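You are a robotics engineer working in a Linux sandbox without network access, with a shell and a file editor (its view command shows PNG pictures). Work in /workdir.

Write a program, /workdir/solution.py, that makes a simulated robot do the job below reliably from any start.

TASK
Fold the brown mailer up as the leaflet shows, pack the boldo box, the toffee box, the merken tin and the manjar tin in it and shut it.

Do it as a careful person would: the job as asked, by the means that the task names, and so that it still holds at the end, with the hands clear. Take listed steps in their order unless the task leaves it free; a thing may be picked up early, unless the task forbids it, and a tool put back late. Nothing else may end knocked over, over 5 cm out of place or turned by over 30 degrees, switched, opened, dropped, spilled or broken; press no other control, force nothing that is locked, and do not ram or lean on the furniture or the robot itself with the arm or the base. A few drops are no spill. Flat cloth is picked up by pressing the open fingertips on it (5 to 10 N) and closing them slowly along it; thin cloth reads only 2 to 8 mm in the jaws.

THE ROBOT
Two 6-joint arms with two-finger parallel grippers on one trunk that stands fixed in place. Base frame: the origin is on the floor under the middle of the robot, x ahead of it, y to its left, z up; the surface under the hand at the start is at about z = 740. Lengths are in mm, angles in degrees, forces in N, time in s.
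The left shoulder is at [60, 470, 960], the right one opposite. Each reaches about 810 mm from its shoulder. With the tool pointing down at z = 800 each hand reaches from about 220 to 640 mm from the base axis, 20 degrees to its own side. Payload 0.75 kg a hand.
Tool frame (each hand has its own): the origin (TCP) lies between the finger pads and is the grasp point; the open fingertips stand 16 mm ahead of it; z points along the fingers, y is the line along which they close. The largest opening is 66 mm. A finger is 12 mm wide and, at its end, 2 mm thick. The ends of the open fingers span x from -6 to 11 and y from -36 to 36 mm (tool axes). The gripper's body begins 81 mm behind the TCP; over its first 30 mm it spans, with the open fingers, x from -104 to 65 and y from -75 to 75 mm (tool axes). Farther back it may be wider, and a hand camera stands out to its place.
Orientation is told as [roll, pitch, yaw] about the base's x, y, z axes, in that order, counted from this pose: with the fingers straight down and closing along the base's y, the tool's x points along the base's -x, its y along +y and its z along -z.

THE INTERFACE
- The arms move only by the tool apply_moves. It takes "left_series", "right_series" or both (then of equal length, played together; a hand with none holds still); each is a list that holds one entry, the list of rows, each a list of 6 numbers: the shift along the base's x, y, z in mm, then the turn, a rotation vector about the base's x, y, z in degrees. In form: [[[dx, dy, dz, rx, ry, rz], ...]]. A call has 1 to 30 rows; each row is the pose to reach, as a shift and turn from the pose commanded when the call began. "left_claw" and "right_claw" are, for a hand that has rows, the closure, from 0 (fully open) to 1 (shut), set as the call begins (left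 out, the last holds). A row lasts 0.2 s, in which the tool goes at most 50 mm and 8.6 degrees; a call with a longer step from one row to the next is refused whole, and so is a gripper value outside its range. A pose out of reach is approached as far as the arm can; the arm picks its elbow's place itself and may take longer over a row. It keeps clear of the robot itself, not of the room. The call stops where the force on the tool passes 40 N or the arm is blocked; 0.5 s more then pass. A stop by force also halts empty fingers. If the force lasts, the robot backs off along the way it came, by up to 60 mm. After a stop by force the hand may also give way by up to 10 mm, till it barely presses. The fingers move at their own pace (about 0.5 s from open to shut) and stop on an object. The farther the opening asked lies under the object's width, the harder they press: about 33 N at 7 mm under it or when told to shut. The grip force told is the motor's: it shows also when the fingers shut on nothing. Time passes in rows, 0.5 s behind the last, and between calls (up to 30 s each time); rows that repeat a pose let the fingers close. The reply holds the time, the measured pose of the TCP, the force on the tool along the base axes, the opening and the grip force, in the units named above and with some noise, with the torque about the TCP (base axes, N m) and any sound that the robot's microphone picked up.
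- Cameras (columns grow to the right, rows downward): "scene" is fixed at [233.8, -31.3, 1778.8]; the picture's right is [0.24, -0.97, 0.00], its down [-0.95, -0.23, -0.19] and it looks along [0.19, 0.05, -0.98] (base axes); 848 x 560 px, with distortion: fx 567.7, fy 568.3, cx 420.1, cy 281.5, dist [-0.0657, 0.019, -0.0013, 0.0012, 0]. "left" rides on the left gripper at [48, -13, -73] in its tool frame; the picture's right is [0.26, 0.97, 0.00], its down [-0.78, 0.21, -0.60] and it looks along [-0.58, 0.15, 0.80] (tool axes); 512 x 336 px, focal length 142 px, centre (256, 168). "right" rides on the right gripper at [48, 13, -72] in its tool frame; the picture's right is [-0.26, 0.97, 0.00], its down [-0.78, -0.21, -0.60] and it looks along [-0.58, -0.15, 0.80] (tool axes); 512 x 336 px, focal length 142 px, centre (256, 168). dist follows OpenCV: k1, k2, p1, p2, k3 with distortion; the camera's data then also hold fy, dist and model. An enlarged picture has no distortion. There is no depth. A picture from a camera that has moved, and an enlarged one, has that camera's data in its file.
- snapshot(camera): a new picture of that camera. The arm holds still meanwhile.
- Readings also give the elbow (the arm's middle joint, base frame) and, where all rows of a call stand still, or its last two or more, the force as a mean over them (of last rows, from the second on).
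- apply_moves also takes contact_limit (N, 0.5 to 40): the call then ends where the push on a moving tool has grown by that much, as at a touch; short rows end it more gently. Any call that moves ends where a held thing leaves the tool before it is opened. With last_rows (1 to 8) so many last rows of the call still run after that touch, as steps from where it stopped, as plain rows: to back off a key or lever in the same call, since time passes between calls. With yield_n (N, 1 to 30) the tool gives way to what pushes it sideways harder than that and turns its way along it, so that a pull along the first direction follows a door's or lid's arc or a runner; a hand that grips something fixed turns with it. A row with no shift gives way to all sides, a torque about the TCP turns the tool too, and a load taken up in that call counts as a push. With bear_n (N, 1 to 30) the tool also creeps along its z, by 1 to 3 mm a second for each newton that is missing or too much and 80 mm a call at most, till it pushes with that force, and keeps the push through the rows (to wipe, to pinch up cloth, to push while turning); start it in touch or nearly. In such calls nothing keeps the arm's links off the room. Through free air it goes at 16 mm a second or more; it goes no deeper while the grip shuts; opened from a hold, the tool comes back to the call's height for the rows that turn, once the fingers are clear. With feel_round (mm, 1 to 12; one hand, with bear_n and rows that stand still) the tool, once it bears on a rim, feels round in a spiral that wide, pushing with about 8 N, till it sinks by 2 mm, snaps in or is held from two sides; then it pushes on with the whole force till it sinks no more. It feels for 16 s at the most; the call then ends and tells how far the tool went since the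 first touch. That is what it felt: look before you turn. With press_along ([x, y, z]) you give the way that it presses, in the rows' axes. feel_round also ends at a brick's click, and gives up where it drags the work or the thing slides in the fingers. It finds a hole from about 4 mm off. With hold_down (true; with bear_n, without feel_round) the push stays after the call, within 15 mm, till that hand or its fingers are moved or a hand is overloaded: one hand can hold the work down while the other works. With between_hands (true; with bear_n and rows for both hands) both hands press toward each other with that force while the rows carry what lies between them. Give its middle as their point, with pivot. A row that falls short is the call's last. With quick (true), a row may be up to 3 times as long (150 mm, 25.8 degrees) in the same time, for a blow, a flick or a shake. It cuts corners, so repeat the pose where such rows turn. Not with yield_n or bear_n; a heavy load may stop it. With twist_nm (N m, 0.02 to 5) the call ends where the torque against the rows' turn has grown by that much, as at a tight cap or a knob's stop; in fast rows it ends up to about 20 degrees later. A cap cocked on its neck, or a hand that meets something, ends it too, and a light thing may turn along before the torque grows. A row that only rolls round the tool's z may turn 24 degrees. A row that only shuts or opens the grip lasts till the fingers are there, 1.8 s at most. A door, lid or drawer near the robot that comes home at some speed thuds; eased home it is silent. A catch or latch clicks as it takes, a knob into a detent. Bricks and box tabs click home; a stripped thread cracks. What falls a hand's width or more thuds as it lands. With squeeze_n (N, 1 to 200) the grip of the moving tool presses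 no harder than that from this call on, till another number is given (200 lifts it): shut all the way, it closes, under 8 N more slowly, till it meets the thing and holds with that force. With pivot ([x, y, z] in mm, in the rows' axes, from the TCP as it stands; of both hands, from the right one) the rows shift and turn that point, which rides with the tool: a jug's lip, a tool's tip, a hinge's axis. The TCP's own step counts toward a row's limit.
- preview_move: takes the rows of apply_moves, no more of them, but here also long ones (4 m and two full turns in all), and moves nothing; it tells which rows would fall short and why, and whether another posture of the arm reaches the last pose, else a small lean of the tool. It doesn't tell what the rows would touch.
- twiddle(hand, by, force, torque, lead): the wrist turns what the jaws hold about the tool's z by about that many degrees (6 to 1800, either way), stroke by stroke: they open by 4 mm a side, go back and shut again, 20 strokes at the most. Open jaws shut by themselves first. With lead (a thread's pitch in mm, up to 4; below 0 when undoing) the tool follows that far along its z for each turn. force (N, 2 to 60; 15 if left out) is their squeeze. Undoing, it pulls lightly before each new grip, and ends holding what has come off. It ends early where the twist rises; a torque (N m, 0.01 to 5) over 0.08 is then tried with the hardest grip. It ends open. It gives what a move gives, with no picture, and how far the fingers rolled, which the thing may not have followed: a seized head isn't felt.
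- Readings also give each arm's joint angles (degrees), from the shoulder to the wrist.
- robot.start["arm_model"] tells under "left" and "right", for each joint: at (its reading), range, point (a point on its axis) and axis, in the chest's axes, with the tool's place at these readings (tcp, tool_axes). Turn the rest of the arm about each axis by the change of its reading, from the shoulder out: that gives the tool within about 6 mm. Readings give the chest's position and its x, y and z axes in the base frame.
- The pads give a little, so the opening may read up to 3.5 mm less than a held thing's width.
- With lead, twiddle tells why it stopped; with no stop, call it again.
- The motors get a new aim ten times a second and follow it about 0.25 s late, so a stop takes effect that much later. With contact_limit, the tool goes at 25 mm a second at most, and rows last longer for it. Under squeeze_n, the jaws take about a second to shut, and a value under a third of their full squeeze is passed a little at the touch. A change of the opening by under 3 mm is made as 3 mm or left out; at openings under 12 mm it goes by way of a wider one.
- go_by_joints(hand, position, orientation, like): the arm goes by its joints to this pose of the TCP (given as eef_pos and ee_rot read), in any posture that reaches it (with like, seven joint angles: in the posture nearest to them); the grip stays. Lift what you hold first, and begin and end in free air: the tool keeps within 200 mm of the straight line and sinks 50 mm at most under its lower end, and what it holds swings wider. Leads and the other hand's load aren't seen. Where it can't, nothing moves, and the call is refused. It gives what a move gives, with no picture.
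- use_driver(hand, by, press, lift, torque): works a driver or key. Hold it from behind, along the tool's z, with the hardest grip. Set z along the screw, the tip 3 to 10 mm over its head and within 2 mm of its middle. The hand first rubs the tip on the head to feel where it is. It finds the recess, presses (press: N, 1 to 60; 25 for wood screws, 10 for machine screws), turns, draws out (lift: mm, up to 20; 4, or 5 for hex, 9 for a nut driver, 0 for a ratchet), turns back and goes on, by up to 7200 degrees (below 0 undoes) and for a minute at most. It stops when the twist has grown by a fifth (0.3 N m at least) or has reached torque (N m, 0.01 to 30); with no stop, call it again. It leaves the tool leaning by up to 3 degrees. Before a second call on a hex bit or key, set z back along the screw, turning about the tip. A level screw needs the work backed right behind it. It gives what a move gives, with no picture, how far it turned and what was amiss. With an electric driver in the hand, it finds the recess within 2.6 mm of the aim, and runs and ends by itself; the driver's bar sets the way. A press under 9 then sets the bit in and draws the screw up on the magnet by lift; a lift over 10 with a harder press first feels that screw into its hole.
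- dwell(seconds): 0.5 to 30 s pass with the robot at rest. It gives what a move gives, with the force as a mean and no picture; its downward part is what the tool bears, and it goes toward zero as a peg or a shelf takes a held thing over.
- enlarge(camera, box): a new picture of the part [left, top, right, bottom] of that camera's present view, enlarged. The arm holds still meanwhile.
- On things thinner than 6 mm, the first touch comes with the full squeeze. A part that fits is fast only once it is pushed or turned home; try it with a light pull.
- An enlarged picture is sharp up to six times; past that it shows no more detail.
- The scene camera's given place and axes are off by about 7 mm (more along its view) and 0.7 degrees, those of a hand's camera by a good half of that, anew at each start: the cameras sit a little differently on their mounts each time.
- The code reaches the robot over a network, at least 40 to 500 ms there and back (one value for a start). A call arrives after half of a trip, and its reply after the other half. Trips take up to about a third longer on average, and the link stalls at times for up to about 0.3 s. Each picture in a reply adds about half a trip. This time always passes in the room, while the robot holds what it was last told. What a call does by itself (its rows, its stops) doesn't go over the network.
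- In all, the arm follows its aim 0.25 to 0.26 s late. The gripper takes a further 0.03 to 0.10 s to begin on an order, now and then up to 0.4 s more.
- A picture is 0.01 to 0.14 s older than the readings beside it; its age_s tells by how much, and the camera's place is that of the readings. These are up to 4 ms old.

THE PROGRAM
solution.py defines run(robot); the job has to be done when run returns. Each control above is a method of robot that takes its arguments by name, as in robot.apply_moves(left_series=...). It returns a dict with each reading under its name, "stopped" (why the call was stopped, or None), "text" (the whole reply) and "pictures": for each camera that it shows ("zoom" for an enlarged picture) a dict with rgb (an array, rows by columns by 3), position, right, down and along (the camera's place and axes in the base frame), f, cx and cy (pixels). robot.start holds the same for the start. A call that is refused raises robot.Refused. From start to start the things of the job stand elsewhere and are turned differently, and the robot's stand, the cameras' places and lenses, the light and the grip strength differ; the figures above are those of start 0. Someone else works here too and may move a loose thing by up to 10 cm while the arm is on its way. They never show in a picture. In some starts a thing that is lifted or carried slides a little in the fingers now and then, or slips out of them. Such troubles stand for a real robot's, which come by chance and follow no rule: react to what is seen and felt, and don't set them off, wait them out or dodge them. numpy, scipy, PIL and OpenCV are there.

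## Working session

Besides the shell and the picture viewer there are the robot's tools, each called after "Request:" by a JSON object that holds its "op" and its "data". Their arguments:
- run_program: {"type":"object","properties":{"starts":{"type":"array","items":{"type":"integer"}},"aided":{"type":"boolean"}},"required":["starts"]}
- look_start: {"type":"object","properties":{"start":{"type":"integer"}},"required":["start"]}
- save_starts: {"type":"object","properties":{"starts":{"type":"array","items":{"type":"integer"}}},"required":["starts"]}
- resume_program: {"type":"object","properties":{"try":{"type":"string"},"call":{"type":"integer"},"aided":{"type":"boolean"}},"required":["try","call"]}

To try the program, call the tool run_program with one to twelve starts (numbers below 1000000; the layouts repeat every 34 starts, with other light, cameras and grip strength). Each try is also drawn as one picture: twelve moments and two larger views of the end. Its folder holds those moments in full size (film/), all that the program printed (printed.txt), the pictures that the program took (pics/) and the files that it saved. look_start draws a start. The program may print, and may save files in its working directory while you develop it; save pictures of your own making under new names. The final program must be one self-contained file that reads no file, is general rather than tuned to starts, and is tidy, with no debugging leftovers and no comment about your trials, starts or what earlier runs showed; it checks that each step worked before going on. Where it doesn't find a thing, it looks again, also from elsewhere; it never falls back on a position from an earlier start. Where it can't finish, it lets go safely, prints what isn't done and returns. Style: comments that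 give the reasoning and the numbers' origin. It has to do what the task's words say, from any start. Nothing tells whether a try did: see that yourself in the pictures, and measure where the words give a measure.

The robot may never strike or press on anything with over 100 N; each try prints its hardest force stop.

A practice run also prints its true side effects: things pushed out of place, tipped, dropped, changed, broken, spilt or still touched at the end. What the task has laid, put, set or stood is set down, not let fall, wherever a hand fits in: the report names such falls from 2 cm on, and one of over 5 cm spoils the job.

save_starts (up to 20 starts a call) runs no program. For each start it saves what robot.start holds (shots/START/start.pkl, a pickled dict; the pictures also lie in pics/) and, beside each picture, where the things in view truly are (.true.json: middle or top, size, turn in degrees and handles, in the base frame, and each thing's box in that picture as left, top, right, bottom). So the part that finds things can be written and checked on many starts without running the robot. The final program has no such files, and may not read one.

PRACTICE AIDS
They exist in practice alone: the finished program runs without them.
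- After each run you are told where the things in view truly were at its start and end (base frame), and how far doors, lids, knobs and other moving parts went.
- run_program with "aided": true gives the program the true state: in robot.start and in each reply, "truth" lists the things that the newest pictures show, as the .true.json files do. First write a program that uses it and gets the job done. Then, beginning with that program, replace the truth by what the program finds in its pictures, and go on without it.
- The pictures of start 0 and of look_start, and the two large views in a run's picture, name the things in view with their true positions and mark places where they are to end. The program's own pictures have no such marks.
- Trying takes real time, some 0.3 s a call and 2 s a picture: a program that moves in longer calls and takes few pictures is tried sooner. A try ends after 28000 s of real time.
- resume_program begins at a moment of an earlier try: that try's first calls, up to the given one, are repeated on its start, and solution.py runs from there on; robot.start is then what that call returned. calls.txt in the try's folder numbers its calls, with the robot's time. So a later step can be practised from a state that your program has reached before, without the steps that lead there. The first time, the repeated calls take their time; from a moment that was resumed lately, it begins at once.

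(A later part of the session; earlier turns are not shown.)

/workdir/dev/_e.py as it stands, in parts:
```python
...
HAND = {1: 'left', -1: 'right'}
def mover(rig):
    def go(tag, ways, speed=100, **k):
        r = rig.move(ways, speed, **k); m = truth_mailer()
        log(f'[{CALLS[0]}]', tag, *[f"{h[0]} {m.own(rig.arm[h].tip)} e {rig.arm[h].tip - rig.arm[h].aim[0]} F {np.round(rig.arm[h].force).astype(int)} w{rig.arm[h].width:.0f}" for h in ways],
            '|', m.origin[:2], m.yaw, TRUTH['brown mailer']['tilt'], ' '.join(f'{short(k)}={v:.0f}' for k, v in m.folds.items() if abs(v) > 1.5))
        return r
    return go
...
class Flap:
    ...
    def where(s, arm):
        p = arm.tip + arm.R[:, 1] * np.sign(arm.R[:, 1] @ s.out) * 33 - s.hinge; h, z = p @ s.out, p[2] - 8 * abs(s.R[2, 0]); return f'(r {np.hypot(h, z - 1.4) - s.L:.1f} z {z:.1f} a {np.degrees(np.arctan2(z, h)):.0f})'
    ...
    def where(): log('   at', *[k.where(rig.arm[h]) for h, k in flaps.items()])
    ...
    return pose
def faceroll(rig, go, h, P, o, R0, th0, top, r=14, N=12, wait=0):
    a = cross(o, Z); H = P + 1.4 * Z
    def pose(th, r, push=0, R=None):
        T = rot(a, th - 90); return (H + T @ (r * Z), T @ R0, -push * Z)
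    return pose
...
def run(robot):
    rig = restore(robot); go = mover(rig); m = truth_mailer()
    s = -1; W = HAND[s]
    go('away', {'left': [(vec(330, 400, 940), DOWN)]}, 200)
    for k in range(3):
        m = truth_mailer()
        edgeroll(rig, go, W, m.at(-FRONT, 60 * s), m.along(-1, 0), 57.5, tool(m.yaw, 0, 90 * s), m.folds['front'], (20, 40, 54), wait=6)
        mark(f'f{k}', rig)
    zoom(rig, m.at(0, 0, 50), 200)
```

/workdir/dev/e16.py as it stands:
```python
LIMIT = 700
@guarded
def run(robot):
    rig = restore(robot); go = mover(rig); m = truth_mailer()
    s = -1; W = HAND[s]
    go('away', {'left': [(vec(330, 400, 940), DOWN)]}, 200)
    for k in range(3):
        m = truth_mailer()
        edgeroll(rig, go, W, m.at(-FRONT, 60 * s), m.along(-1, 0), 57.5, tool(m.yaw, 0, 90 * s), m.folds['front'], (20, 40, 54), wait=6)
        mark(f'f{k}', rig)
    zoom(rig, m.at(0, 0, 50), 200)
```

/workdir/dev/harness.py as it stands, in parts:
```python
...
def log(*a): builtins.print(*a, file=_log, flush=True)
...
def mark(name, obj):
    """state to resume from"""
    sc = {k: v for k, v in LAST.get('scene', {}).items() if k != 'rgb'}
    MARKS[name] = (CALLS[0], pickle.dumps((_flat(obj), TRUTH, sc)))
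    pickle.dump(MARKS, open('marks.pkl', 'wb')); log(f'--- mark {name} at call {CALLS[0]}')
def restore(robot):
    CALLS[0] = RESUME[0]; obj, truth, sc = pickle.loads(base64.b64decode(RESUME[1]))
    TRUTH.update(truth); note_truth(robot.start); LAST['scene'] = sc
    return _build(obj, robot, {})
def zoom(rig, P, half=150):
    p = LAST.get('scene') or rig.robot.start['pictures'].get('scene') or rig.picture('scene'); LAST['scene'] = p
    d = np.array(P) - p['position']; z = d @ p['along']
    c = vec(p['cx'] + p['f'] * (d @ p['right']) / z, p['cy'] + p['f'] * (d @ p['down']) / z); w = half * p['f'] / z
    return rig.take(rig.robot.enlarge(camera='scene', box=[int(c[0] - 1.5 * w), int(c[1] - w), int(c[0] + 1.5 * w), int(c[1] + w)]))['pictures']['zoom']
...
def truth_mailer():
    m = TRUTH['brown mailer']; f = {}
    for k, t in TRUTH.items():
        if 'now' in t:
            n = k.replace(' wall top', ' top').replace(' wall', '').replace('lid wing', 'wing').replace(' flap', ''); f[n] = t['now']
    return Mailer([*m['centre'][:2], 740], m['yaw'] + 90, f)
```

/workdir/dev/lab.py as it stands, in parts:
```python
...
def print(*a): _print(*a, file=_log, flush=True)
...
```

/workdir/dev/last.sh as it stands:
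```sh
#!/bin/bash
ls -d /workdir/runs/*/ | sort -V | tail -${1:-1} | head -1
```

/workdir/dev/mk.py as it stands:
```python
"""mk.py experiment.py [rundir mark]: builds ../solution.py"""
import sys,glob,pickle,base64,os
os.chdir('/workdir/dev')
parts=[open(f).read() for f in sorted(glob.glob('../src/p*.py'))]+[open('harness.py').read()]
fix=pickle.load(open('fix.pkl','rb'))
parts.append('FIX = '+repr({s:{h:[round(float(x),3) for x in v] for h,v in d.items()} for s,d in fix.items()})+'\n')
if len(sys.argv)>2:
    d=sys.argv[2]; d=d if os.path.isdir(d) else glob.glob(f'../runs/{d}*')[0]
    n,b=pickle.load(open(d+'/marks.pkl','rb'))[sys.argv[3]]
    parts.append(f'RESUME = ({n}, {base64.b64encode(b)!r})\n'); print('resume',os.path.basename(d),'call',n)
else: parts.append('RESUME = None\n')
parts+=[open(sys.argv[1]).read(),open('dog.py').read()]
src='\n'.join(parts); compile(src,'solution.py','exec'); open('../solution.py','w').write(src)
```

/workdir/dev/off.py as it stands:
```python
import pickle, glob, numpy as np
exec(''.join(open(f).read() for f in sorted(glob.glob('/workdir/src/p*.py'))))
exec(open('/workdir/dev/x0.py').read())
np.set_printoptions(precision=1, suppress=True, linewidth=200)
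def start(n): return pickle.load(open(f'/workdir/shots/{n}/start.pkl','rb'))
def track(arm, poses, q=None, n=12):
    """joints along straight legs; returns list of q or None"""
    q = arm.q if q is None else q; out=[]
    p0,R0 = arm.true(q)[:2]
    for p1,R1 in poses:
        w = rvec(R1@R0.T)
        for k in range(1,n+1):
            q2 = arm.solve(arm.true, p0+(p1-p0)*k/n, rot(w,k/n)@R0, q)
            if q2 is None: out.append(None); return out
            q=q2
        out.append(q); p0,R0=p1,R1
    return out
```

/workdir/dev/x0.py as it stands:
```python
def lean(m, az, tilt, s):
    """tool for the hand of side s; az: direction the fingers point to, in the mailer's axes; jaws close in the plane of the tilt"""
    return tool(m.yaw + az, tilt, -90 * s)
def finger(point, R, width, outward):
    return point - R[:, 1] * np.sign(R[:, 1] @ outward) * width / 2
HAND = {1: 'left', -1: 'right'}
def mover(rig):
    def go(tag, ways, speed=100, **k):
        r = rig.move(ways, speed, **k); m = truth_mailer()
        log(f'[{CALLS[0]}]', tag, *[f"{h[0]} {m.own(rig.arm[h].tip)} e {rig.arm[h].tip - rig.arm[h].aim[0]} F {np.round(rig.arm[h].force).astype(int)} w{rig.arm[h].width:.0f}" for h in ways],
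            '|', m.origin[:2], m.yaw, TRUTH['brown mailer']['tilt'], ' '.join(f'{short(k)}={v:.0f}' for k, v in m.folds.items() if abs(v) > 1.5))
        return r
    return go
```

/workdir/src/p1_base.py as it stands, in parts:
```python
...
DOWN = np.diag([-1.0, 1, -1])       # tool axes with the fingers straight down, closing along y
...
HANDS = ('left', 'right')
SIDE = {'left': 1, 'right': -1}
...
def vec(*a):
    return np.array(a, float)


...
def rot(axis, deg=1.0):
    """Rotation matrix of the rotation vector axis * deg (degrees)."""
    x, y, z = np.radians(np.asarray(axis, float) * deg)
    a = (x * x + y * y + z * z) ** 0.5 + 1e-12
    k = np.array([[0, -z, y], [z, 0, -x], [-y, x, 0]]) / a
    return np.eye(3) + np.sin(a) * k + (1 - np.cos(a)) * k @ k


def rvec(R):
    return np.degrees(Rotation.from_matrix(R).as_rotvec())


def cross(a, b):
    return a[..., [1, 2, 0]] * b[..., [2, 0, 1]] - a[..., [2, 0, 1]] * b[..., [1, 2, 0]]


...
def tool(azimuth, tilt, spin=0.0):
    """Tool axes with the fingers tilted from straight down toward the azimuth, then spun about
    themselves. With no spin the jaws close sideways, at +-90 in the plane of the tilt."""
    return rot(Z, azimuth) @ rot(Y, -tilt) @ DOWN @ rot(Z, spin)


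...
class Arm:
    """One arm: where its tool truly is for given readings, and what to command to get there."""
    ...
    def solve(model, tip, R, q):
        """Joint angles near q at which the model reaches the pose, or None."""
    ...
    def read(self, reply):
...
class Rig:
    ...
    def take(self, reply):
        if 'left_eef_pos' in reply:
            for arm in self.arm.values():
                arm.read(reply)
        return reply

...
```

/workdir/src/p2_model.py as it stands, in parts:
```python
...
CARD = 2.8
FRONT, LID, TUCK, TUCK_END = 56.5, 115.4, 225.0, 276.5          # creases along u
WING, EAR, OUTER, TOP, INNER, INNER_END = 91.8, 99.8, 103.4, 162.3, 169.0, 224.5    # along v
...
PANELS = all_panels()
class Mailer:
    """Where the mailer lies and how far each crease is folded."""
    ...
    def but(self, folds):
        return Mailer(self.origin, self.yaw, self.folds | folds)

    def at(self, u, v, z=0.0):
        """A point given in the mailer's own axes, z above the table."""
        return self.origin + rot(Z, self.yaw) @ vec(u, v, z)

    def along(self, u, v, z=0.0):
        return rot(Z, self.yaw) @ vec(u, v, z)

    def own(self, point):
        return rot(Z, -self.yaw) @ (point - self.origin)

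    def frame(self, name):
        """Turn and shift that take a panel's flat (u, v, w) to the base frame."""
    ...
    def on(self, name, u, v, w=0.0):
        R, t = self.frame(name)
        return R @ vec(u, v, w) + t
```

```bash
cd /workdir/dev; sed -i 's/m.at(-FRONT, 60 \* s)/m.at(-FRONT, 75 * s)/; s/57.5, tool(m.yaw, 0, 90 \* s)/57.5, rot(m.along(1, 0), -s * 15) @ tool(m.yaw, 0, 90 * s)/' e16.py; cat x0.py x1.py x2.py e16.py > _e.py; python3 mk.py _e.py 028 park
```

```text
resume 028_start23 call 2
```

Request:
{"op": "resume_program", "data": {"try": "028_start23", "call": 2, "aided": true}}

```text
start 23: the program ran to its end; ended at 87 s after 38 calls; force stops 0; side effects: none; picture: runs/041_start23/film.png
truly, at the start (base frame, mm): brown mailer middle [358.0, -11.0, 741.0], turned -96.0 degrees; boldo box middle [606.0, 305.0, 755.0], turned 84.0 degrees; brown mailer inside top [362.0, -12.0, 743.0], turned -96.0 degrees; toffee box middle [384.0, 352.0, 751.0], turned 166.0 degrees; merken tin middle [440.0, -312.0, 755.0], turned -35.0 degrees; manjar tin middle [524.0, -247.0, 755.0], turned -176.0 degrees; brown mailer left inner wall middle [379.0, 186.0, 741.0], turned to 0.0 degrees (shut 90.0, open 0.0); brown mailer right outer wall middle [343.0, -143.0, 741.0], turned to -0.0 degrees (shut 90.0, open 0.0); brown mailer left wall top middle [376.0, 154.0, 741.0], turned to 0.0 degrees (shut 90.0, open 0.0); brown mailer right wall top middle [340.0, -176.0, 741.0], turned to 0.0 degrees (shut 90.0, open 0.0); brown mailer right front ear middle [260.0, -126.0, 741.0], turned to -0.0 degrees (shut 90.0, open 0.0); brown mailer left outer wall middle [372.0, 121.0, 741.0], turned to -0.0 degrees (shut 90.0,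 open 0.0); brown mailer right inner wall middle [336.0, -208.0, 741.0], turned to 0.0 degrees (shut 90.0, open 0.0); brown mailer right back ear middle [428.0, -145.0, 741.0], turned to 0.0 degrees (shut 90.0, open 0.0); brown mailer left front ear middle [287.0, 122.0, 741.0], turned to -0.0 degrees (shut 90.0, open 0.0); brown mailer left back ear middle [455.0, 104.0, 741.0], turned to 0.0 degrees (shut 90.0, open 0.0)
truly, at the end (base frame, mm): brown mailer middle [368.0, -4.0, 742.0], turned -98.0 degrees; boldo box middle [606.0, 305.0, 755.0], turned 84.0 degrees; brown mailer inside top [372.0, -4.0, 743.0], turned -98.0 degrees; toffee box middle [384.0, 352.0, 751.0], turned 166.0 degrees; merken tin middle [440.0, -312.0, 755.0], turned -35.0 degrees; manjar tin middle [524.0, -247.0, 755.0], turned -176.0 degrees; brown mailer right front ear middle [284.0, -118.0, 767.0], turned to 0.2 degrees (shut 90.0, open 0.0); brown mailer front wall middle [300.0, 5.0, 768.0], turned to 65.5 degrees (shut 90.0, open 0.0); brown mailer right outer wall middle [350.0, -136.0, 742.0], turned to 0.0 degrees (shut 90.0, open 0.0); brown mailer right wall top middle [346.0, -168.0, 742.0], turned to -0.0 degrees (shut 90.0, open 0.0); brown mailer right inner wall middle [342.0, -200.0, 742.0], turned to -0.0 degrees (shut 90.0, open 0.0); brown mailer right back ear middle [435.0, -139.0, 742.0], turned to 0.1 degrees (shut 90.0, open 0.0); brown mailer back wall middle [454.0, -16.0, 742.0], turned to -0.0 degrees (shut 90.0, open 0.0); brown mailer left front ear middle [318.0, 129.0, 767.0], turned to 0.0 degrees (shut 90.0, open 0.0); brown mailer left outer wall middle [386.0, 128.0, 742.0], turned to 0.1 degrees (shut 90.0, open 0.0); brown mailer right lid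 wing middle [523.0, -140.0, 742.0], turned to 0.0 degrees (shut 90.0, open 0.0)
truly, parts that move: brown mailer left inner wall turns from 90 (shut) to 0 (open) degrees: 0 at the start, 0 to 0 on the way, 0 at the end; brown mailer right outer wall turns from 90 (shut) to 0 (open) degrees: -0 at the start, -0 to 0.2 on the way, 0 at the end; brown mailer left wall top turns from 90 (shut) to 0 (open) degrees: 0 at the start, 0 to 0 on the way, -0 at the end; brown mailer right wall top turns from 90 (shut) to 0 (open) degrees: 0 at the start, 0 to 0 on the way, -0 at the end; brown mailer right front ear turns from 90 (shut) to 0 (open) degrees: -0 at the start, -0 to 0.2 on the way, 0.2 at the end; brown mailer left outer wall turns from 90 (shut) to 0 (open) degrees: -0 at the start, -0 to 0.2 on the way, 0.1 at the end; brown mailer right inner wall turns from 90 (shut) to 0 (open) degrees: 0 at the start, 0 to 0 on the way, -0 at the end; brown mailer right back ear turns from 90 (shut) to 0 (open) degrees: 0 at the start, 0 to 0.1 on the way, 0.1 at the end
```

```bash
cd /workdir; cat $(dev/last.sh)/log.txt | cut -c1-200
```

```text
[3] away l [-70.  408.2 198.8] e [ 1.   2.3 -1.2] F [10 -2 -1] w66 | [358. -11.] -6.0 0 
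[4] over r [-91.3 -73.3  91.7] e [-1.2  1.9 -1.9] F [-4 -8  1] w66 | [358. -11.] -6.0 0 
[5] above r [-88.  -74.6  21.6] e [-2.3  0.6 -2.1] F [1 2 4] w66 | [358. -11.] -6.0 0 
[6] pre r [-84.6 -75.4  11.1] e [ 0.3 -0.5 -0.6] F [ 0 -1  5] w66 | [358. -11.] -6.0 0 
[7] down r [-82.6 -76.1   4.3] e [ 1.7 -1.3  0.5] F [-2 -5 18] w66 | [358. -11.] -6.0 0 
[8] shut r [-88.6 -74.3   3.7] e [-4.8  2.4 -0.2] F [-11 -13  22] w53 | [359. -10.] -6.0 0 
[9] roll20 r [-85.4 -75.5  15.1] e [-1.   2.8  0.7] F [-7 -7 16] w53 | [360.  -8.] -6.0 0 f=22
      T [-0.04, -0.94, 0.0] rot err [ 0.2 -1.2  1.4]
[10] roll40 r [-79.1 -75.8  24.6] e [0.3 2.4 1.5] F [-8 -8 17] w53 | [360.  -8.] -6.0 0 f=42
      T [0.0, -0.82, -0.02] rot err [ 0.8 -1.3  1.2]
[11] roll54 r [-72.7 -76.   29.8] e [1.5 2.1 2. ] F [-8 -6 17] w53 | [360.  -8.] -6.0 0 f=56
      T [0.07, -0.61, 0.04] rot err [ 1.1 -1.1  1. ]
[12] held r [-72.6 -75.9  29.8] e [1.7 2.1 2. ] F [-4 -1 15] w53 | [360.  -8.] -6.0 0 f=56
[13] back r [-82.4 -74.9  22.2] e [0.2 2.4 2. ] F [ 0  1 -4] w52 | [361.  -9.] -6.0 0 f=36
[14] open r [-82.7 -77.4  25.3] e [1.5 0.9 2.1] F [10  9 -7] w61 | [362.  -8.] -6.0 0 f=30
[15] up r [-44.5 -77.8  81.7] e [2.3 0.4 0.6] F [ 0  2 -8] w61 | [362.  -8.] -6.0 0 f=30
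--- mark f0 at call 15
[16] over r [-83.2 -73.8  95.1] e [-0.1  1.2  0.5] F [ 7 11 -4] w64 | [362.  -8.] -6.0 0 f=30
[17] above r [-82.2 -74.3  53.1] e [ 0.8  0.6 -0.3] F [2 2 4] w64 | [362.  -8.] -6.0 0 f=30
[18] pre r [-81.6 -75.5  13.7] e [ 1.4 -0.6  1.1] F [1 3 5] w64 | [362.  -8.] -6.0 0 f=30
[19] down r [-81.6 -76.9   5. ] e [ 1.1 -2.   0.4] F [ 0  0 20] w64 | [362.  -8.] -6.0 0 f=30
[20] shut r [-81.  -76.    5.2] e [-1.   0.7  0.6] F [-5 -6 19] w47 | [364.  -8.] -7.0 0 f=33
[21] roll20 r [-78.5 -76.1  13.4] e [1.8 0.3 0. ] F [ -8 -10  21] w46 | [364.  -8.] -7.0 0 f=53
      T [0.09, -0.96, -0.01] rot err [ 0.3 -0.6  1.2]
[22] roll40 r [-73.1 -76.6  20.3] e [ 2.4 -0.4 -0.5] F [-7 -8 18] w45 | [364.  -8.] -7.0 0 f=73
      T [0.06, -0.71, 0.0] rot err [ 0.6 -0.9  0.6]
[23] roll54 r [-67.6 -77.1  24.2] e [ 3.  -1.  -0.4] F [-7 -8 17] w45 | [364.  -8.] -7.0 0 f=88
      T [0.03, -0.53, 0.02] rot err [ 0.5 -0.7 -0. ]
[24] held r [-67.5 -77.   24.2] e [ 3.1 -1.  -0.4] F [-5 -4 19] w45 | [364.  -8.] -7.0 0 f=88
   ![25] stopped in row 10 (right hand): the held thing left the tool; the commanded pose is now the measured one
[25] back r [-76.9 -75.7  13.9] e [0. 0. 0.] F [0 0 0] w43 | [364.  -8.] -7.0 0 f=58
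[26] open r [-80.9 -75.2  14.9] e [ 2.7  3.5 -0.2] F [ 7  8 -6] w55 | [367.  -6.] -7.0 0 f=50
[27] up r [-57.6 -76.1  78.8] e [ 2.5  2.2 -1.3] F [ 0  1 -7] w55 | [367.  -6.] -7.0 0 f=50
--- mark f1 at call 27
[28] over r [-77.4 -71.1  92.9] e [ 0.8  3.8 -1.7] F [ 8 11 -5] w52 | [367.  -6.] -7.0 0 f=50
[29] above r [-77.8 -72.8  67.7] e [ 0.2  2.2 -1.1] F [1 1 5] w52 | [367.  -6.] -7.0 0 f=50
[30] pre r [-77.4 -74.1  13.2] e [0.4 0.8 0.6] F [1 2 4] w52 | [367.  -6.] -7.0 0 f=50
[31] down r [-76.8 -75.2   5.2] e [ 1.  -0.3  0.6] F [ 0  1 22] w52 | [367.  -6.] -7.0 0 f=50
[32] shut r [-65.5 -76.    5. ] e [5.1 0.4 0.4] F [-5 -8 19] w31 | [366.  -5.] -8.0 0 f=62
[33] roll20 r [-63.8 -76.2  10.3] e [ 5.6  0.1 -0.2] F [-5 -7 15] w30 | [366.  -5.] -8.0 0 f=81
      T [-0.09, -0.7, -0.04] rot err [ 0.5 -0.7 -0.1]
[34] roll40 r [-60.1 -76.2  15.2] e [ 6.1  0.  -0.4] F [-4 -4 16] w30 | [366.  -5.] -8.0 0 f=100
      T [-0.09, -0.56, -0.03] rot err [ 0.6 -1.  -0.6]
[35] roll54 r [-57.1 -76.3  17. ] e [ 5.8 -0.2 -1.1] F [-7 -5 14] w30 | [366.  -5.] -8.0 0 f=113
      T [0.02, -0.46, -0.04] rot err [ 0.5 -1.  -0.8]
[36] held r [-57.1 -76.3  17. ] e [ 5.9 -0.2 -1.1] F [-4 -3 15] w30 | [366.  -5.] -8.0 0 f=113
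[37] back r [-66.2 -76.5   8.5] e [4.3 1.1 0.6] F [ 6  5 -4] w31 | [367.  -4.] -8.0 0 f=72
[38] open r [-72.4 -78.8  10.6] e [ 0.5 -0.5  1. ] F [ 7  9 -7] w40 | [368.  -4.] -8.0 0 f=66
[39] up r [-59.  -75.9  76.5] e [ 0.9  2.1 -0.8] F [ 0  1 -9] w40 | [368.  -4.] -8.0 0 f=66
--- mark f2 at call 39
```

```bash
cd /workdir/dev
python3 - <<'EOF'
s=open('x2.py').read(); s=s[:s.index('def faceroll')]
s+='''def faceroll(rig, go, h, P, o, L, R0, th0, tops, r=15, N=10, wait=0):
    a = cross(o, Z); H = P + 1.4 * Z; c, n = np.cos(np.radians(th0)), np.sin(np.radians(th0))
    def pose(th, push=0, up=0):
        T = rot(a, th - 90); return (H + T @ ((r + up) * Z), T @ R0, -push * Z)
    w0 = min(66, (L - r) * c + 26); mid = (L + r) / 2 * c
    go('over', {h: [(H + mid * o + 95 * Z, R0)]}, 200, claw={h: 1 - w0 / 66}, squeeze_n=200, free=[h])
    go('down', {h: [(H + mid * o + r * Z, R0)]}, 80, free=[h])
    go('shut', {h: [pose(90)]}, 25, claw={h: 1}, hold=4)
    th = 90
    for t in tops:
        if go(f'roll{t}', {h: [pose(x, N) for x in np.linspace(th, t, 5)[1:]]}, 60): break
        th = t; log('      T', LAST['r'][h + '_wrist_torque'], 'rot err', rvec(rig.arm[h].R @ rig.arm[h].aim[1].T))
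    rig.take(rig.robot.dwell(seconds=wait)); go('held', {h: [pose(th, N)]})
    go('back', {h: [pose(x, N) for x in np.linspace(th, 88, 6)[1:]] + [pose(88)]}, 60)
    go('open', {h: [pose(85)]}, 60, claw={h: 1 - 24 / 66}, hold=3)
    go('up', {h: [pose(85, 0, 70)]}, 100)
'''
open('x2.py','w').write(s)
EOF
cat > e17.py <<'EOF'
LIMIT = 700
@guarded
def run(robot):
    rig = restore(robot); go = mover(rig); m = truth_mailer()
    s = -1; W = HAND[s]
    faceroll(rig, go, W, m.at(-FRONT, 70 * s), m.along(-1, 0), 57.5, rot(m.along(1, 0), -s * 15) @ tool(m.yaw, 0, 90 * s), m.folds['front'], (110, 130, 138, 144), r=20, wait=29)
    mark('front', rig)
    zoom(rig, m.at(0, 0, 50), 200)
EOF
cat x0.py x1.py x2.py e17.py > _e.py; python3 mk.py _e.py 041 f1
```

```text
resume 041_start23 call 27
```

Request:
{"op": "resume_program", "data": {"try": "041_start23", "call": 27, "aided": true}}

```text
start 23: the program ran to its end; ended at 112 s after 14 calls; force stops 0; side effects: none; picture: runs/042_start23/film.png
truly, at the start (base frame, mm): brown mailer middle [358.0, -11.0, 741.0], turned -96.0 degrees; boldo box middle [606.0, 305.0, 755.0], turned 84.0 degrees; brown mailer inside top [362.0, -12.0, 743.0], turned -96.0 degrees; toffee box middle [384.0, 352.0, 751.0], turned 166.0 degrees; merken tin middle [440.0, -312.0, 755.0], turned -35.0 degrees; manjar tin middle [524.0, -247.0, 755.0], turned -176.0 degrees; brown mailer left inner wall middle [379.0, 186.0, 741.0], turned to 0.0 degrees (shut 90.0, open 0.0); brown mailer right outer wall middle [343.0, -143.0, 741.0], turned to -0.0 degrees (shut 90.0, open 0.0); brown mailer left wall top middle [376.0, 154.0, 741.0], turned to 0.0 degrees (shut 90.0, open 0.0); brown mailer right wall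 top middle [340.0, -176.0, 741.0], turned to 0.0 degrees (shut 90.0, open 0.0); brown mailer right front ear middle [260.0, -126.0, 741.0], turned to -0.0 degrees (shut 90.0, open 0.0); brown mailer left outer wall middle [372.0, 121.0, 741.0], turned to -0.0 degrees (shut 90.0, open 0.0); brown mailer right inner wall middle [336.0, -208.0, 741.0], turned to 0.0 degrees (shut 90.0, open 0.0); brown mailer right back ear middle [428.0, -145.0, 741.0], turned to 0.0 degrees (shut 90.0, open 0.0); brown mailer left front ear middle [287.0, 122.0, 741.0], turned to -0.0 degrees (shut 90.0, open 0.0); brown mailer left back ear middle [455.0, 104.0, 741.0], turned to 0.0 degrees (shut 90.0, open 0.0)
truly, at the end (base frame, mm): brown mailer middle [371.0, 2.0, 742.0], turned -97.0 degrees; boldo box middle [606.0, 305.0, 755.0], turned 84.0 degrees; brown mailer inside top [375.0, 2.0, 743.0], turned -97.0 degrees; toffee box middle [384.0, 352.0, 751.0], turned 166.0 degrees; merken tin middle [440.0, -312.0, 755.0], turned -35.0 degrees; manjar tin middle [524.0, -247.0, 755.0], turned -176.0 degrees; brown mailer right front ear middle [297.0, -114.0, 770.0], turned to -1.1 degrees (shut 90.0, open 0.0); brown mailer front wall middle [312.0, 9.0, 771.0], turned to 85.1 degrees (shut 90.0, open 0.0); brown mailer right outer wall middle [355.0, -130.0, 742.0], turned to 0.2 degrees (shut 90.0, open 0.0); brown mailer right wall top middle [351.0, -162.0, 742.0], turned to -0.0 degrees (shut 90.0, open 0.0); brown mailer right inner wall middle [347.0, -194.0, 742.0], turned to -0.0 degrees (shut 90.0, open 0.0); brown mailer right back ear middle [440.0, -132.0, 742.0], turned to 0.2 degrees (shut 90.0, open 0.0); brown mailer back wall middle [456.0, -8.0, 741.0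], turned to 0.0 degrees (shut 90.0, open 0.0); brown mailer left front ear middle [327.0, 133.0, 770.0], turned to -1.1 degrees (shut 90.0, open 0.0); brown mailer left outer wall middle [387.0, 134.0, 742.0], turned to 0.0 degrees (shut 90.0, open 0.0); brown mailer right lid wing middle [527.0, -131.0, 742.0], turned to 0.3 degrees (shut 90.0, open 0.0)
truly, parts that move: brown mailer left inner wall turns from 90 (shut) to 0 (open) degrees: 0 at the start, 0 to 0 on the way, 0 at the end; brown mailer right outer wall turns from 90 (shut) to 0 (open) degrees: -0 at the start, -0 to 0.2 on the way, 0.2 at the end; brown mailer left wall top turns from 90 (shut) to 0 (open) degrees: 0 at the start, 0 to 0 on the way, -0 at the end; brown mailer right wall top turns from 90 (shut) to 0 (open) degrees: 0 at the start, -0.1 to 0 on the way, -0 at the end; brown mailer right front ear turns from 90 (shut) to 0 (open) degrees: -0 at the start, -13 to 0.2 on the way, -1.1 at the end; brown mailer left outer wall turns from 90 (shut) to 0 (open) degrees: -0 at the start, -0 to 0.2 on the way, 0 at the end; brown mailer right inner wall turns from 90 (shut) to 0 (open) degrees: 0 at the start, 0 to 0 on the way, -0 at the end; brown mailer right back ear turns from 90 (shut) to 0 (open) degrees: 0 at the start, 0 to 0.2 on the way, 0.2 at the end
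```

```bash
cd /workdir; cat $(dev/last.sh)/log.txt | cut -c1-200
```

```text
[28] over r [-80.1 -66.7  94.7] e [ 1.6  3.1 -1.7] F [ 7 10 -3] w50 | [367.  -6.] -7.0 0 f=50
[29] down r [-82.6 -71.5  21.7] e [-1.4 -1.3  0.3] F [1 2 4] w50 | [367.  -6.] -7.0 0 f=50
[30] shut r [-57.7 -71.6  25.5] e [-0.2  5.4  4.1] F [-8 -8  7] w2 | [367.   2.] -6.0 0 f=88
[31] roll110 r [-48.8 -71.7  24.5] e [1.8 5.2 4.3] F [-6 -6 14] w2 | [367.   2.] -6.0 0 f=109
      T [0.12, -0.31, 0.0] rot err [ 0.6 -0.7  0.3]
[32] roll130 r [-41.4 -71.8  20.7] e [3.2 5.1 3.9] F [-7 -5 12] w2 | [367.   2.] -6.0 0 f=130
      T [0.16, -0.22, -0.18] rot err [ 0.7 -0.7 -0.6]
[33] roll138 r [-39.4 -72.1  18.8] e [3.1 4.9 4. ] F [-8 -6 13] w2 | [367.   2.] -6.0 0 f=136
      T [0.18, -0.32, -0.19] rot err [ 0.6 -0.6 -0.6]
[34] roll144 r [-38.6 -72.1  18. ] e [2.6 4.9 4.8] F [-10  -8  14] w2 | [367.   2.] -6.0 0 f=140 Lfear=-6 Rfear=-6
      T [0.05, -0.46, -0.12] rot err [ 0.8 -0.5 -0.2]
[36] held r [-38.2 -72.3  17. ] e [3.  4.7 3.8] F [ 0  0 11] w2 | [367.   2.] -6.0 0 f=143 Lfear=-13 Rfear=-13
[37] back r [-57.6 -72.2  25.7] e [3.3 5.9 4.3] F [ 3  4 -5] w2 | [371.   2.] -7.0 0 f=88
[38] open r [-60.6 -77.1  21.3] e [0.8 1.2 0. ] F [ 4  5 -8] w24 | [371.   2.] -7.0 0 f=85
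[39] up r [-65.2 -77.8  92.3] e [2.2 0.3 1.2] F [ 2  1 -8] w24 | [371.   2.] -7.0 0 f=85
--- mark front at call 39
```

```bash
cd /workdir/dev
cat >> off.py <<'EOF'
def boxpts(x0,x1,y0,y1,d0,d1,n=5):
    g=np.array(np.meshgrid(*[np.linspace(0,1,n)]*3)).reshape(3,-1).T; g=g[((g==0)|(g==1)).any(1)]
    return np.array([x0,y0,-d0])+g*[x1-x0,y1-y0,d0-d1]
def hull(w,hand):
    P={}
    for nm,s in (('fing+',1),('fing-',-1)):
        pts=[]
        for d in (0,4,8,13,19,26,34,42,51,60,74,88):
            hx=np.interp(d,[0,60,68,88],[7,30,30,20]); t=np.interp(d,[0,58,88],[2,27,25])
            pts+=[(x,s*(w/2+y),-d) for x in np.linspace(-hx,hx,5) for y in (0,t/2,t)]
        P[nm]=np.array(pts)
    P['rail']=np.vstack([boxpts(-32,24,y,y+38,88,111,4) for y in (-76,-38,0,38)])
    P['motor']=boxpts(-35,20,-22,22,111,150,4); P['wrist']=boxpts(-28,28,-32,32,150,230)
    P['d405']=np.array([(x,y,-d) for x0,d0,x1,d1 in((-104,110,-55,128),(-107,135,-70,150),(-55,128,-35,135)) for k in np.linspace(0,1,5) for x,d in [(x0+k*(x1-x0),d0+k*(d1-d0))] for y in np.linspace(-24,24,4)])
    c=-13*SIDE[hand]; P['cube']=boxpts(36,63,c-13,c+13,84,108,3)
    return P
def polydist(P,poly):
    a=poly; b=np.roll(poly,-1,0); e=b-a; d=P[:,None]-a
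    t=np.clip((d*e).sum(2)/np.maximum((e*e).sum(1),1e-9),0,1); dist=np.linalg.norm(d-t[...,None]*e,axis=2).min(1)
    cr=((a[:,1]>P[:,None,1])!=(b[:,1]>P[:,None,1]))&(P[:,None,0]<a[:,0]+(P[:,None,1]-a[:,1])*e[:,0]/np.where(e[:,1]==0,1e-9,e[:,1]))
    return np.where(cr.sum(1)%2==1,0,dist),np.where(cr.sum(1)%2==1,dist,0)
def clear(m,hand,tip,R,w,other=None,lim=8):
    out=[]; H={k:tip+p@R.T for k,p in hull(w,hand).items()}
    for k,P in H.items():
        z=P[:,2].min()-740
        if z<lim: out.append(f'{k}/table {z:.0f}')
        pl=np.maximum(P[:,0]-164,P[:,2]-828).min()
        if pl<lim: out.append(f'{k}/plate {pl:.0f}')
        for n in PANELS:
            Q,t=m.frame(n); L=(P-t)@Q; o,i=polydist(L[:,:2],PANELS[n][3]); d=np.hypot(o,L[:,2]).min()-1.4
            ins=o==0
            if ins.any() and L[ins,2].min()<0<L[ins,2].max(): d=-min(-L[ins,2].min(),L[ins,2].max(),i[np.abs(L[:,2])<12].max(initial=0))-1.4
            if d<lim and (t+Q@vec(*PANELS[n][3].mean(0),0))[2]>743: out.append(f'{k}/{n} {d:.0f}')
    if other:
        O=np.vstack([other[1]+p@other[2].T for p in hull(other[3],other[0]).values()]); A=np.vstack(list(H.values()))
        from scipy.spatial import cKDTree; out.append(f'hands {cKDTree(O).query(A)[0].min():.0f}')
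    return ', '.join(out)
def ik(arm,tip,R):
    """all postures: both wrist flips, wrapped"""
    q0=arm.solve(arm.true,tip-215*R[:,2]-215*Z,DOWN,arm.q); out=[]
    if q0 is None: return []
    for q4 in (0,60,-60,120,-120):
        for q5 in (50,-40):
            for q6 in (-100,0,100):
                q=arm.solve(arm.true,tip,R,np.r_[q0[:3],q4,q5,q6])
                if q is not None:
                    q=(q+180)%360-180
                    if not any(np.abs(q-p).max()<8 for p in out): out.append(q)
        if len(out)>1: break
    return [np.round(q).astype(int) for q in sorted(out,key=lambda q:-q[4])]
EOF
cat > _t.py <<'EOF'
exec(open('off.py').read())
st = start(23); A = {h: Arm(h, st) for h in HANDS}
m = Mailer([345, 0, 740], 0, {'front': 85, 'back': 33})
s=1
for th, roll, w, back in ((33,-30,45,60),(33,-30,45,30),(33,-30,45,0),(60,-30,3,0),(90,0,3,0)):
  for tau in (55,):
    mm = m.but({'back': th}); R = rot(Y, -roll) @ tool(-90*s, tau)
    tip = mm.on('back', FRONT+26, 92*s) - back*R[:,2]
    print(th, roll, tau, np.round(mm.own(tip)), clear(mm,'left',tip,R,w), *ik(A['left'],tip,R))
hold=('left',tip,R,3); m=mm
print('ear push')
for az,tilt,sp in ((90,50,0),(90,50,-90),(90,50,90),(55,55,0),(0,20,180),(20,15,-90)):
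  for e in (0,45,90,140):
    mm=m.but({'right back ear':e}); R=tool(az,tilt,sp); tip=mm.on('right back ear',FRONT+28,-EAR-38,-9)
    print(az,tilt,sp,e,clear(mm,'right',tip,R,0,hold,4),*ik(A['right'],tip,R))
EOF
timeout 300 python3 _t.py
```

```text
33 -30 55 [ 96. 141.  45.]  [ 19  49  88  69  69 -98] [  19   49   88 -111  -69   82]
33 -30 55 [ 87. 117.  30.] fing+/left back ear 8, fing+/left wing 3 [ 22  51  87  71  66 -98] [  22   51   87 -109  -66   82]
33 -30 55 [78. 92. 16.] fing+/table -2, fing+/back 7, fing+/left back ear 8, fing+/left wing -8, rail/table 4, rail/left wing 3 [ 25  53  85  74  64 -99] [  25   53   85 -106  -64   81]
60 -30 55 [70. 92. 24.] fing+/back 0, fing+/left back ear 0, fing+/left wing 0, fing-/back 0, fing-/left back ear 0, fing-/left wing 0, rail/left wing 5 [ 26  51  88  74  64 -99] [  26   51   88 -106  -64   81]
90 0 55 [57. 92. 27.] fing+/back 0, fing+/left back ear 0, fing+/left wing 0, fing-/back 0, fing-/left back ear 0, fing-/left wing 0, rail/left wing 5 [  31   41  107   95   45 -141] [ 31  41 107 -85 -45  39]
ear push
90 50 0 0 fing+/right back ear -0, hands 221 [  26   37  110   85   44 -136] [ 26  37 110 -95 -44  44]
90 50 0 45 fing+/right back ear 3, hands 217 [  28   35  116   91   42 -141] [ 28  35 116 -89 -42  39]
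90 50 0 90 fing+/right back ear 3, fing-/right back ear 3, hands 195 [  33   34  116   95   40 -142] [ 33  34 116 -85 -40  38]
90 50 0 140 fing-/right back ear 3, fing-/right wing 3, rail/right wing -17, hands 162 [  37   37  111   94   38 -137] [ 37  37 111 -86 -38  43]
90 50 -90 0 fing+/right back ear -4, fing-/right back ear -4, hands 225 [ 26  37 111  86  44 133] [ 26  37 111 -94 -44 -47]
90 50 -90 45 fing+/right back ear 3, fing-/right back ear 2, hands 220 [ 28  35 117  92  42 128] [ 28  35 117 -88 -42 -52]
90 50 -90 90 hands 197 [ 33  35 117  96  40 127] [ 33  35 117 -84 -40 -53]
90 50 -90 140 fing+/right back ear 2, fing-/right back ear 1, fing-/right wing -0, hands 165 [ 37  37 111  95  38 132] [ 37  37 111 -85 -38 -48]
90 50 90 0 fing+/right back ear -4, fing-/right back ear -4, hands 225 [ 25  38 110  84  44 -46] [ 25  38 110 -96 -44 134]
90 50 90 45 fing+/right back ear 2, fing-/right back ear 3, hands 220 [ 28  35 115  90  43 -51] [ 28  35 115 -90 -43 129]
90 50 90 90 hands 197 [ 33  35 116  95  40 -52] [ 33  35 116 -85 -40 128]
90 50 90 140 fing+/right back ear 1, fing+/right wing -0, fing-/right back ear 2, rail/lid 2, rail/right wing -2, hands 165 [ 36  37 110  94  38 -47] [ 36  37 110 -86 -38 133]
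55 55 0 0 fing+/right back ear -12, fing-/right back ear -1, hands 221 [  37   33  127  155   37 -170] [ 37  33 127 -25 -37  10]
55 55 0 45 fing+/right back ear 1, hands 217 [  41   32  131  162   39 -174] [ 41  32 131 -18 -39   6]
55 55 0 90 fing+/right back ear 3, hands 195 [  47   32  130  169   38 -176] [ 47  32 130 -11 -38   4]
55 55 0 140 fing+/right back ear 4, fing-/right back ear 3, cube/right front ear 1, hands 162 [  50   34  124  173   34 -177] [ 50  34 124  -7 -34   3]
0 20 180 0 fing+/right back ear -15, fing+/right wing -5, fing-/right back ear -17, fing-/right wing -18, rail/lid -3, rail/right wing -3, hands 170 [  50   33  100  -27   36 -109] [ 50  33 100 153 -36  71]
0 20 180 45 fing+/right back ear -4, fing-/right back ear -14, cube/right wing -9, hands 171 [  54   31  104  -28   36 -104] [ 54  31 104 152 -36  76]
0 20 180 90 fing-/right back ear -3, hands 153 [  58   33  101  -28   38 -101] [ 58  33 101 152 -38  79]
0 20 180 140 fing+/right back ear 2, fing-/right back ear -3, cube/lid -1, cube/right wing -1, hands 125 [  59   37   92  -26   42 -103] [ 59  37  92 154 -42  77]
20 15 -90 0 fing+/right back ear -13, fing-/right back ear -5, fing-/right wing -16, rail/right wing -21, motor/right wing 1, hands 165 [ 47  33  99 -12  35 -54] [ 47  33  99 168 -35 126]
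20 15 -90 45 fing+/right back ear -12, fing-/right back ear -7, rail/lid -0, rail/right wing -25, hands 165 [ 50  31 103 -14  33 -49] [ 50  31 103 166 -33 131]
20 15 -90 90 fing+/right back ear -3, fing-/right back ear -5, rail/lid -6, rail/right wing -19, hands 148 [ 54  32 101 -15  35 -45] [ 54  32 101 165 -35 135]
20 15 -90 140 fing-/right back ear -0, rail/lid -26, rail/right wing -0, hands 117 [ 56  36  93 -14  39 -44] [ 56  36  93 166 -39 136]
```

```bash
cd /workdir/dev; cat > _t.py <<'EOF'
exec(open('off.py').read())
st = start(23); A = {h: Arm(h, st) for h in HANDS}
m = Mailer([345, 0, 740], 0, {'back': 33})
s=-1; a=cross(X,Z)
for tau in (0,8,15):
  for v in (125,132,140):
    R0=rot(X,-s*tau)@tool(0,0,90*s); B=m.at(FRONT-5,s*v,CARD+7*abs(R0[2,0]))
    for r,w,up in ((0,54,25),(0,54,0),(0,46,0),(54,46,0)):
        T=rot(a,r); tip=B+T@((w/2+1)*X+up*Z)
        print(tau,v,r,w,up,clear(m.but({'back':33+r}),'right',tip,T@R0,w,None,3),*(ik(A['right'],tip,T@R0)[:1] if r and v==132 else []))
s=1
for th, roll, w, back,r in ((50,-22,40,30,24),(50,-22,40,0,24),(50,-15,40,0,24),(50,-22,40,0,28)):
  for tau in (55,60):
    mm = m.but({'back': th}); R = rot(Y, -roll) @ tool(-90*s, tau)
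    tip = mm.on('back', FRONT+r, 92*s,-3) - back*R[:,2]
    print(th, roll, tau, np.round(mm.own(tip)), clear(mm,'left',tip,R,w))
EOF
timeout 300 python3 _t.py
```

```text
0 125 0 54 25 fing-/right back ear 2, fing-/right wing 0
0 125 0 54 0 fing+/table 3, fing-/table 3, fing-/right wing -13
0 125 0 46 0 fing+/table 3, fing-/table 3, fing-/right back ear -8, fing-/right wing -4
0 125 54 46 0 fing+/table 2, fing-/right back ear -3, fing-/right wing -2
0 132 0 54 25 fing-/right back ear 3
0 132 0 54 0 fing+/table 3, fing-/table 3, fing-/right wing -8
0 132 0 46 0 fing+/table 3, fing-/table 3, fing-/right back ear -8, fing-/right wing 1
0 132 54 46 0 fing+/table 2, fing-/right back ear -3, fing-/right wing -2 [ 63  40 111 -93  46  53]
0 140 0 54 25 
0 140 0 54 0 fing+/table 3, fing-/table 3, fing-/right wing -3
0 140 0 46 0 fing+/table 3, fing-/table 3, fing-/right back ear -8, fing-/right wing 1
0 140 54 46 0 fing+/table 2, fing-/right back ear -3, fing-/right wing 1
8 125 0 54 25 fing-/right back ear 3, fing-/right wing 2
8 125 0 54 0 fing+/table 3, fing-/table 3, fing-/right back ear 2, fing-/right wing -10
8 125 0 46 0 fing+/table 3, fing-/table 3, fing-/right back ear -4, fing-/right wing -1
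8 125 54 46 0 fing+/table 2, fing+/right back ear 2, fing-/right back ear 1, fing-/right wing -0
8 132 0 54 25 
8 132 0 54 0 fing+/table 3, fing-/table 3, fing-/right back ear 3, fing-/right wing -5
8 132 0 46 0 fing+/table 3, fing-/table 3, fing-/right back ear -4, fing-/right wing 1
8 132 54 46 0 fing+/table 2, fing+/right back ear 2, fing-/right back ear 1, fing-/right wing -0 [  60   38  117 -110   42   66]
8 140 0 54 25 
8 140 0 54 0 fing+/table 3, fing-/table 3, fing-/right back ear 3, fing-/right wing -0
8 140 0 46 0 fing+/table 3, fing-/table 3, fing-/right back ear -4
8 140 54 46 0 fing+/table 2, fing+/right back ear 2, fing-/right back ear 2
15 125 0 54 25 fing-/right back ear 2
15 125 0 54 0 fing+/table 3, fing-/table 3, fing-/right back ear 3, fing-/right wing -3
15 125 0 46 0 fing+/table 3, fing-/table 3, fing-/right back ear -6, fing-/right wing 1
15 125 54 46 0 fing+/table 3, fing+/right back ear 2, fing-/right back ear 1, fing-/right wing 1
15 132 0 54 25 fing-/right back ear 3
15 132 0 54 0 fing+/table 3, fing-/table 3, fing-/right wing 0
15 132 0 46 0 fing+/table 3, fing-/table 3, fing-/right back ear -6
15 132 54 46 0 fing+/table 3, fing+/right back ear 2, fing-/right back ear 1, fing-/right wing 1 [  57   37  121 -126   40   79]
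15 140 0 54 25 
15 140 0 54 0 fing+/table 3, fing-/table 3, fing-/right wing 2
15 140 0 46 0 fing+/table 3, fing-/table 3, fing-/right back ear 0
15 140 54 46 0 fing+/table 3, fing+/right back ear 2, fing-/right back ear 1
50 -22 55 [ 81. 117.  34.] fing+/left wing 7
50 -22 60 [ 80. 118.  32.] 
50 -22 55 [74. 92. 18.] fing+/table 4, fing+/left wing 2, rail/left wing 5
50 -22 60 [74. 92. 18.] fing+/table 4, fing+/left wing 4, cube/table 6
50 -15 55 [74. 92. 18.] fing+/table 7, fing+/left back ear 8, fing+/left wing -5, rail/left wing 6
50 -15 60 [74. 92. 18.] fing+/table 6, fing+/left wing 1, cube/table 6
50 -22 55 [77. 92. 21.] fing+/table 7, fing+/left wing 2, rail/left wing 4
50 -22 60 [77. 92. 21.] fing+/table 7, fing+/left wing 3
```

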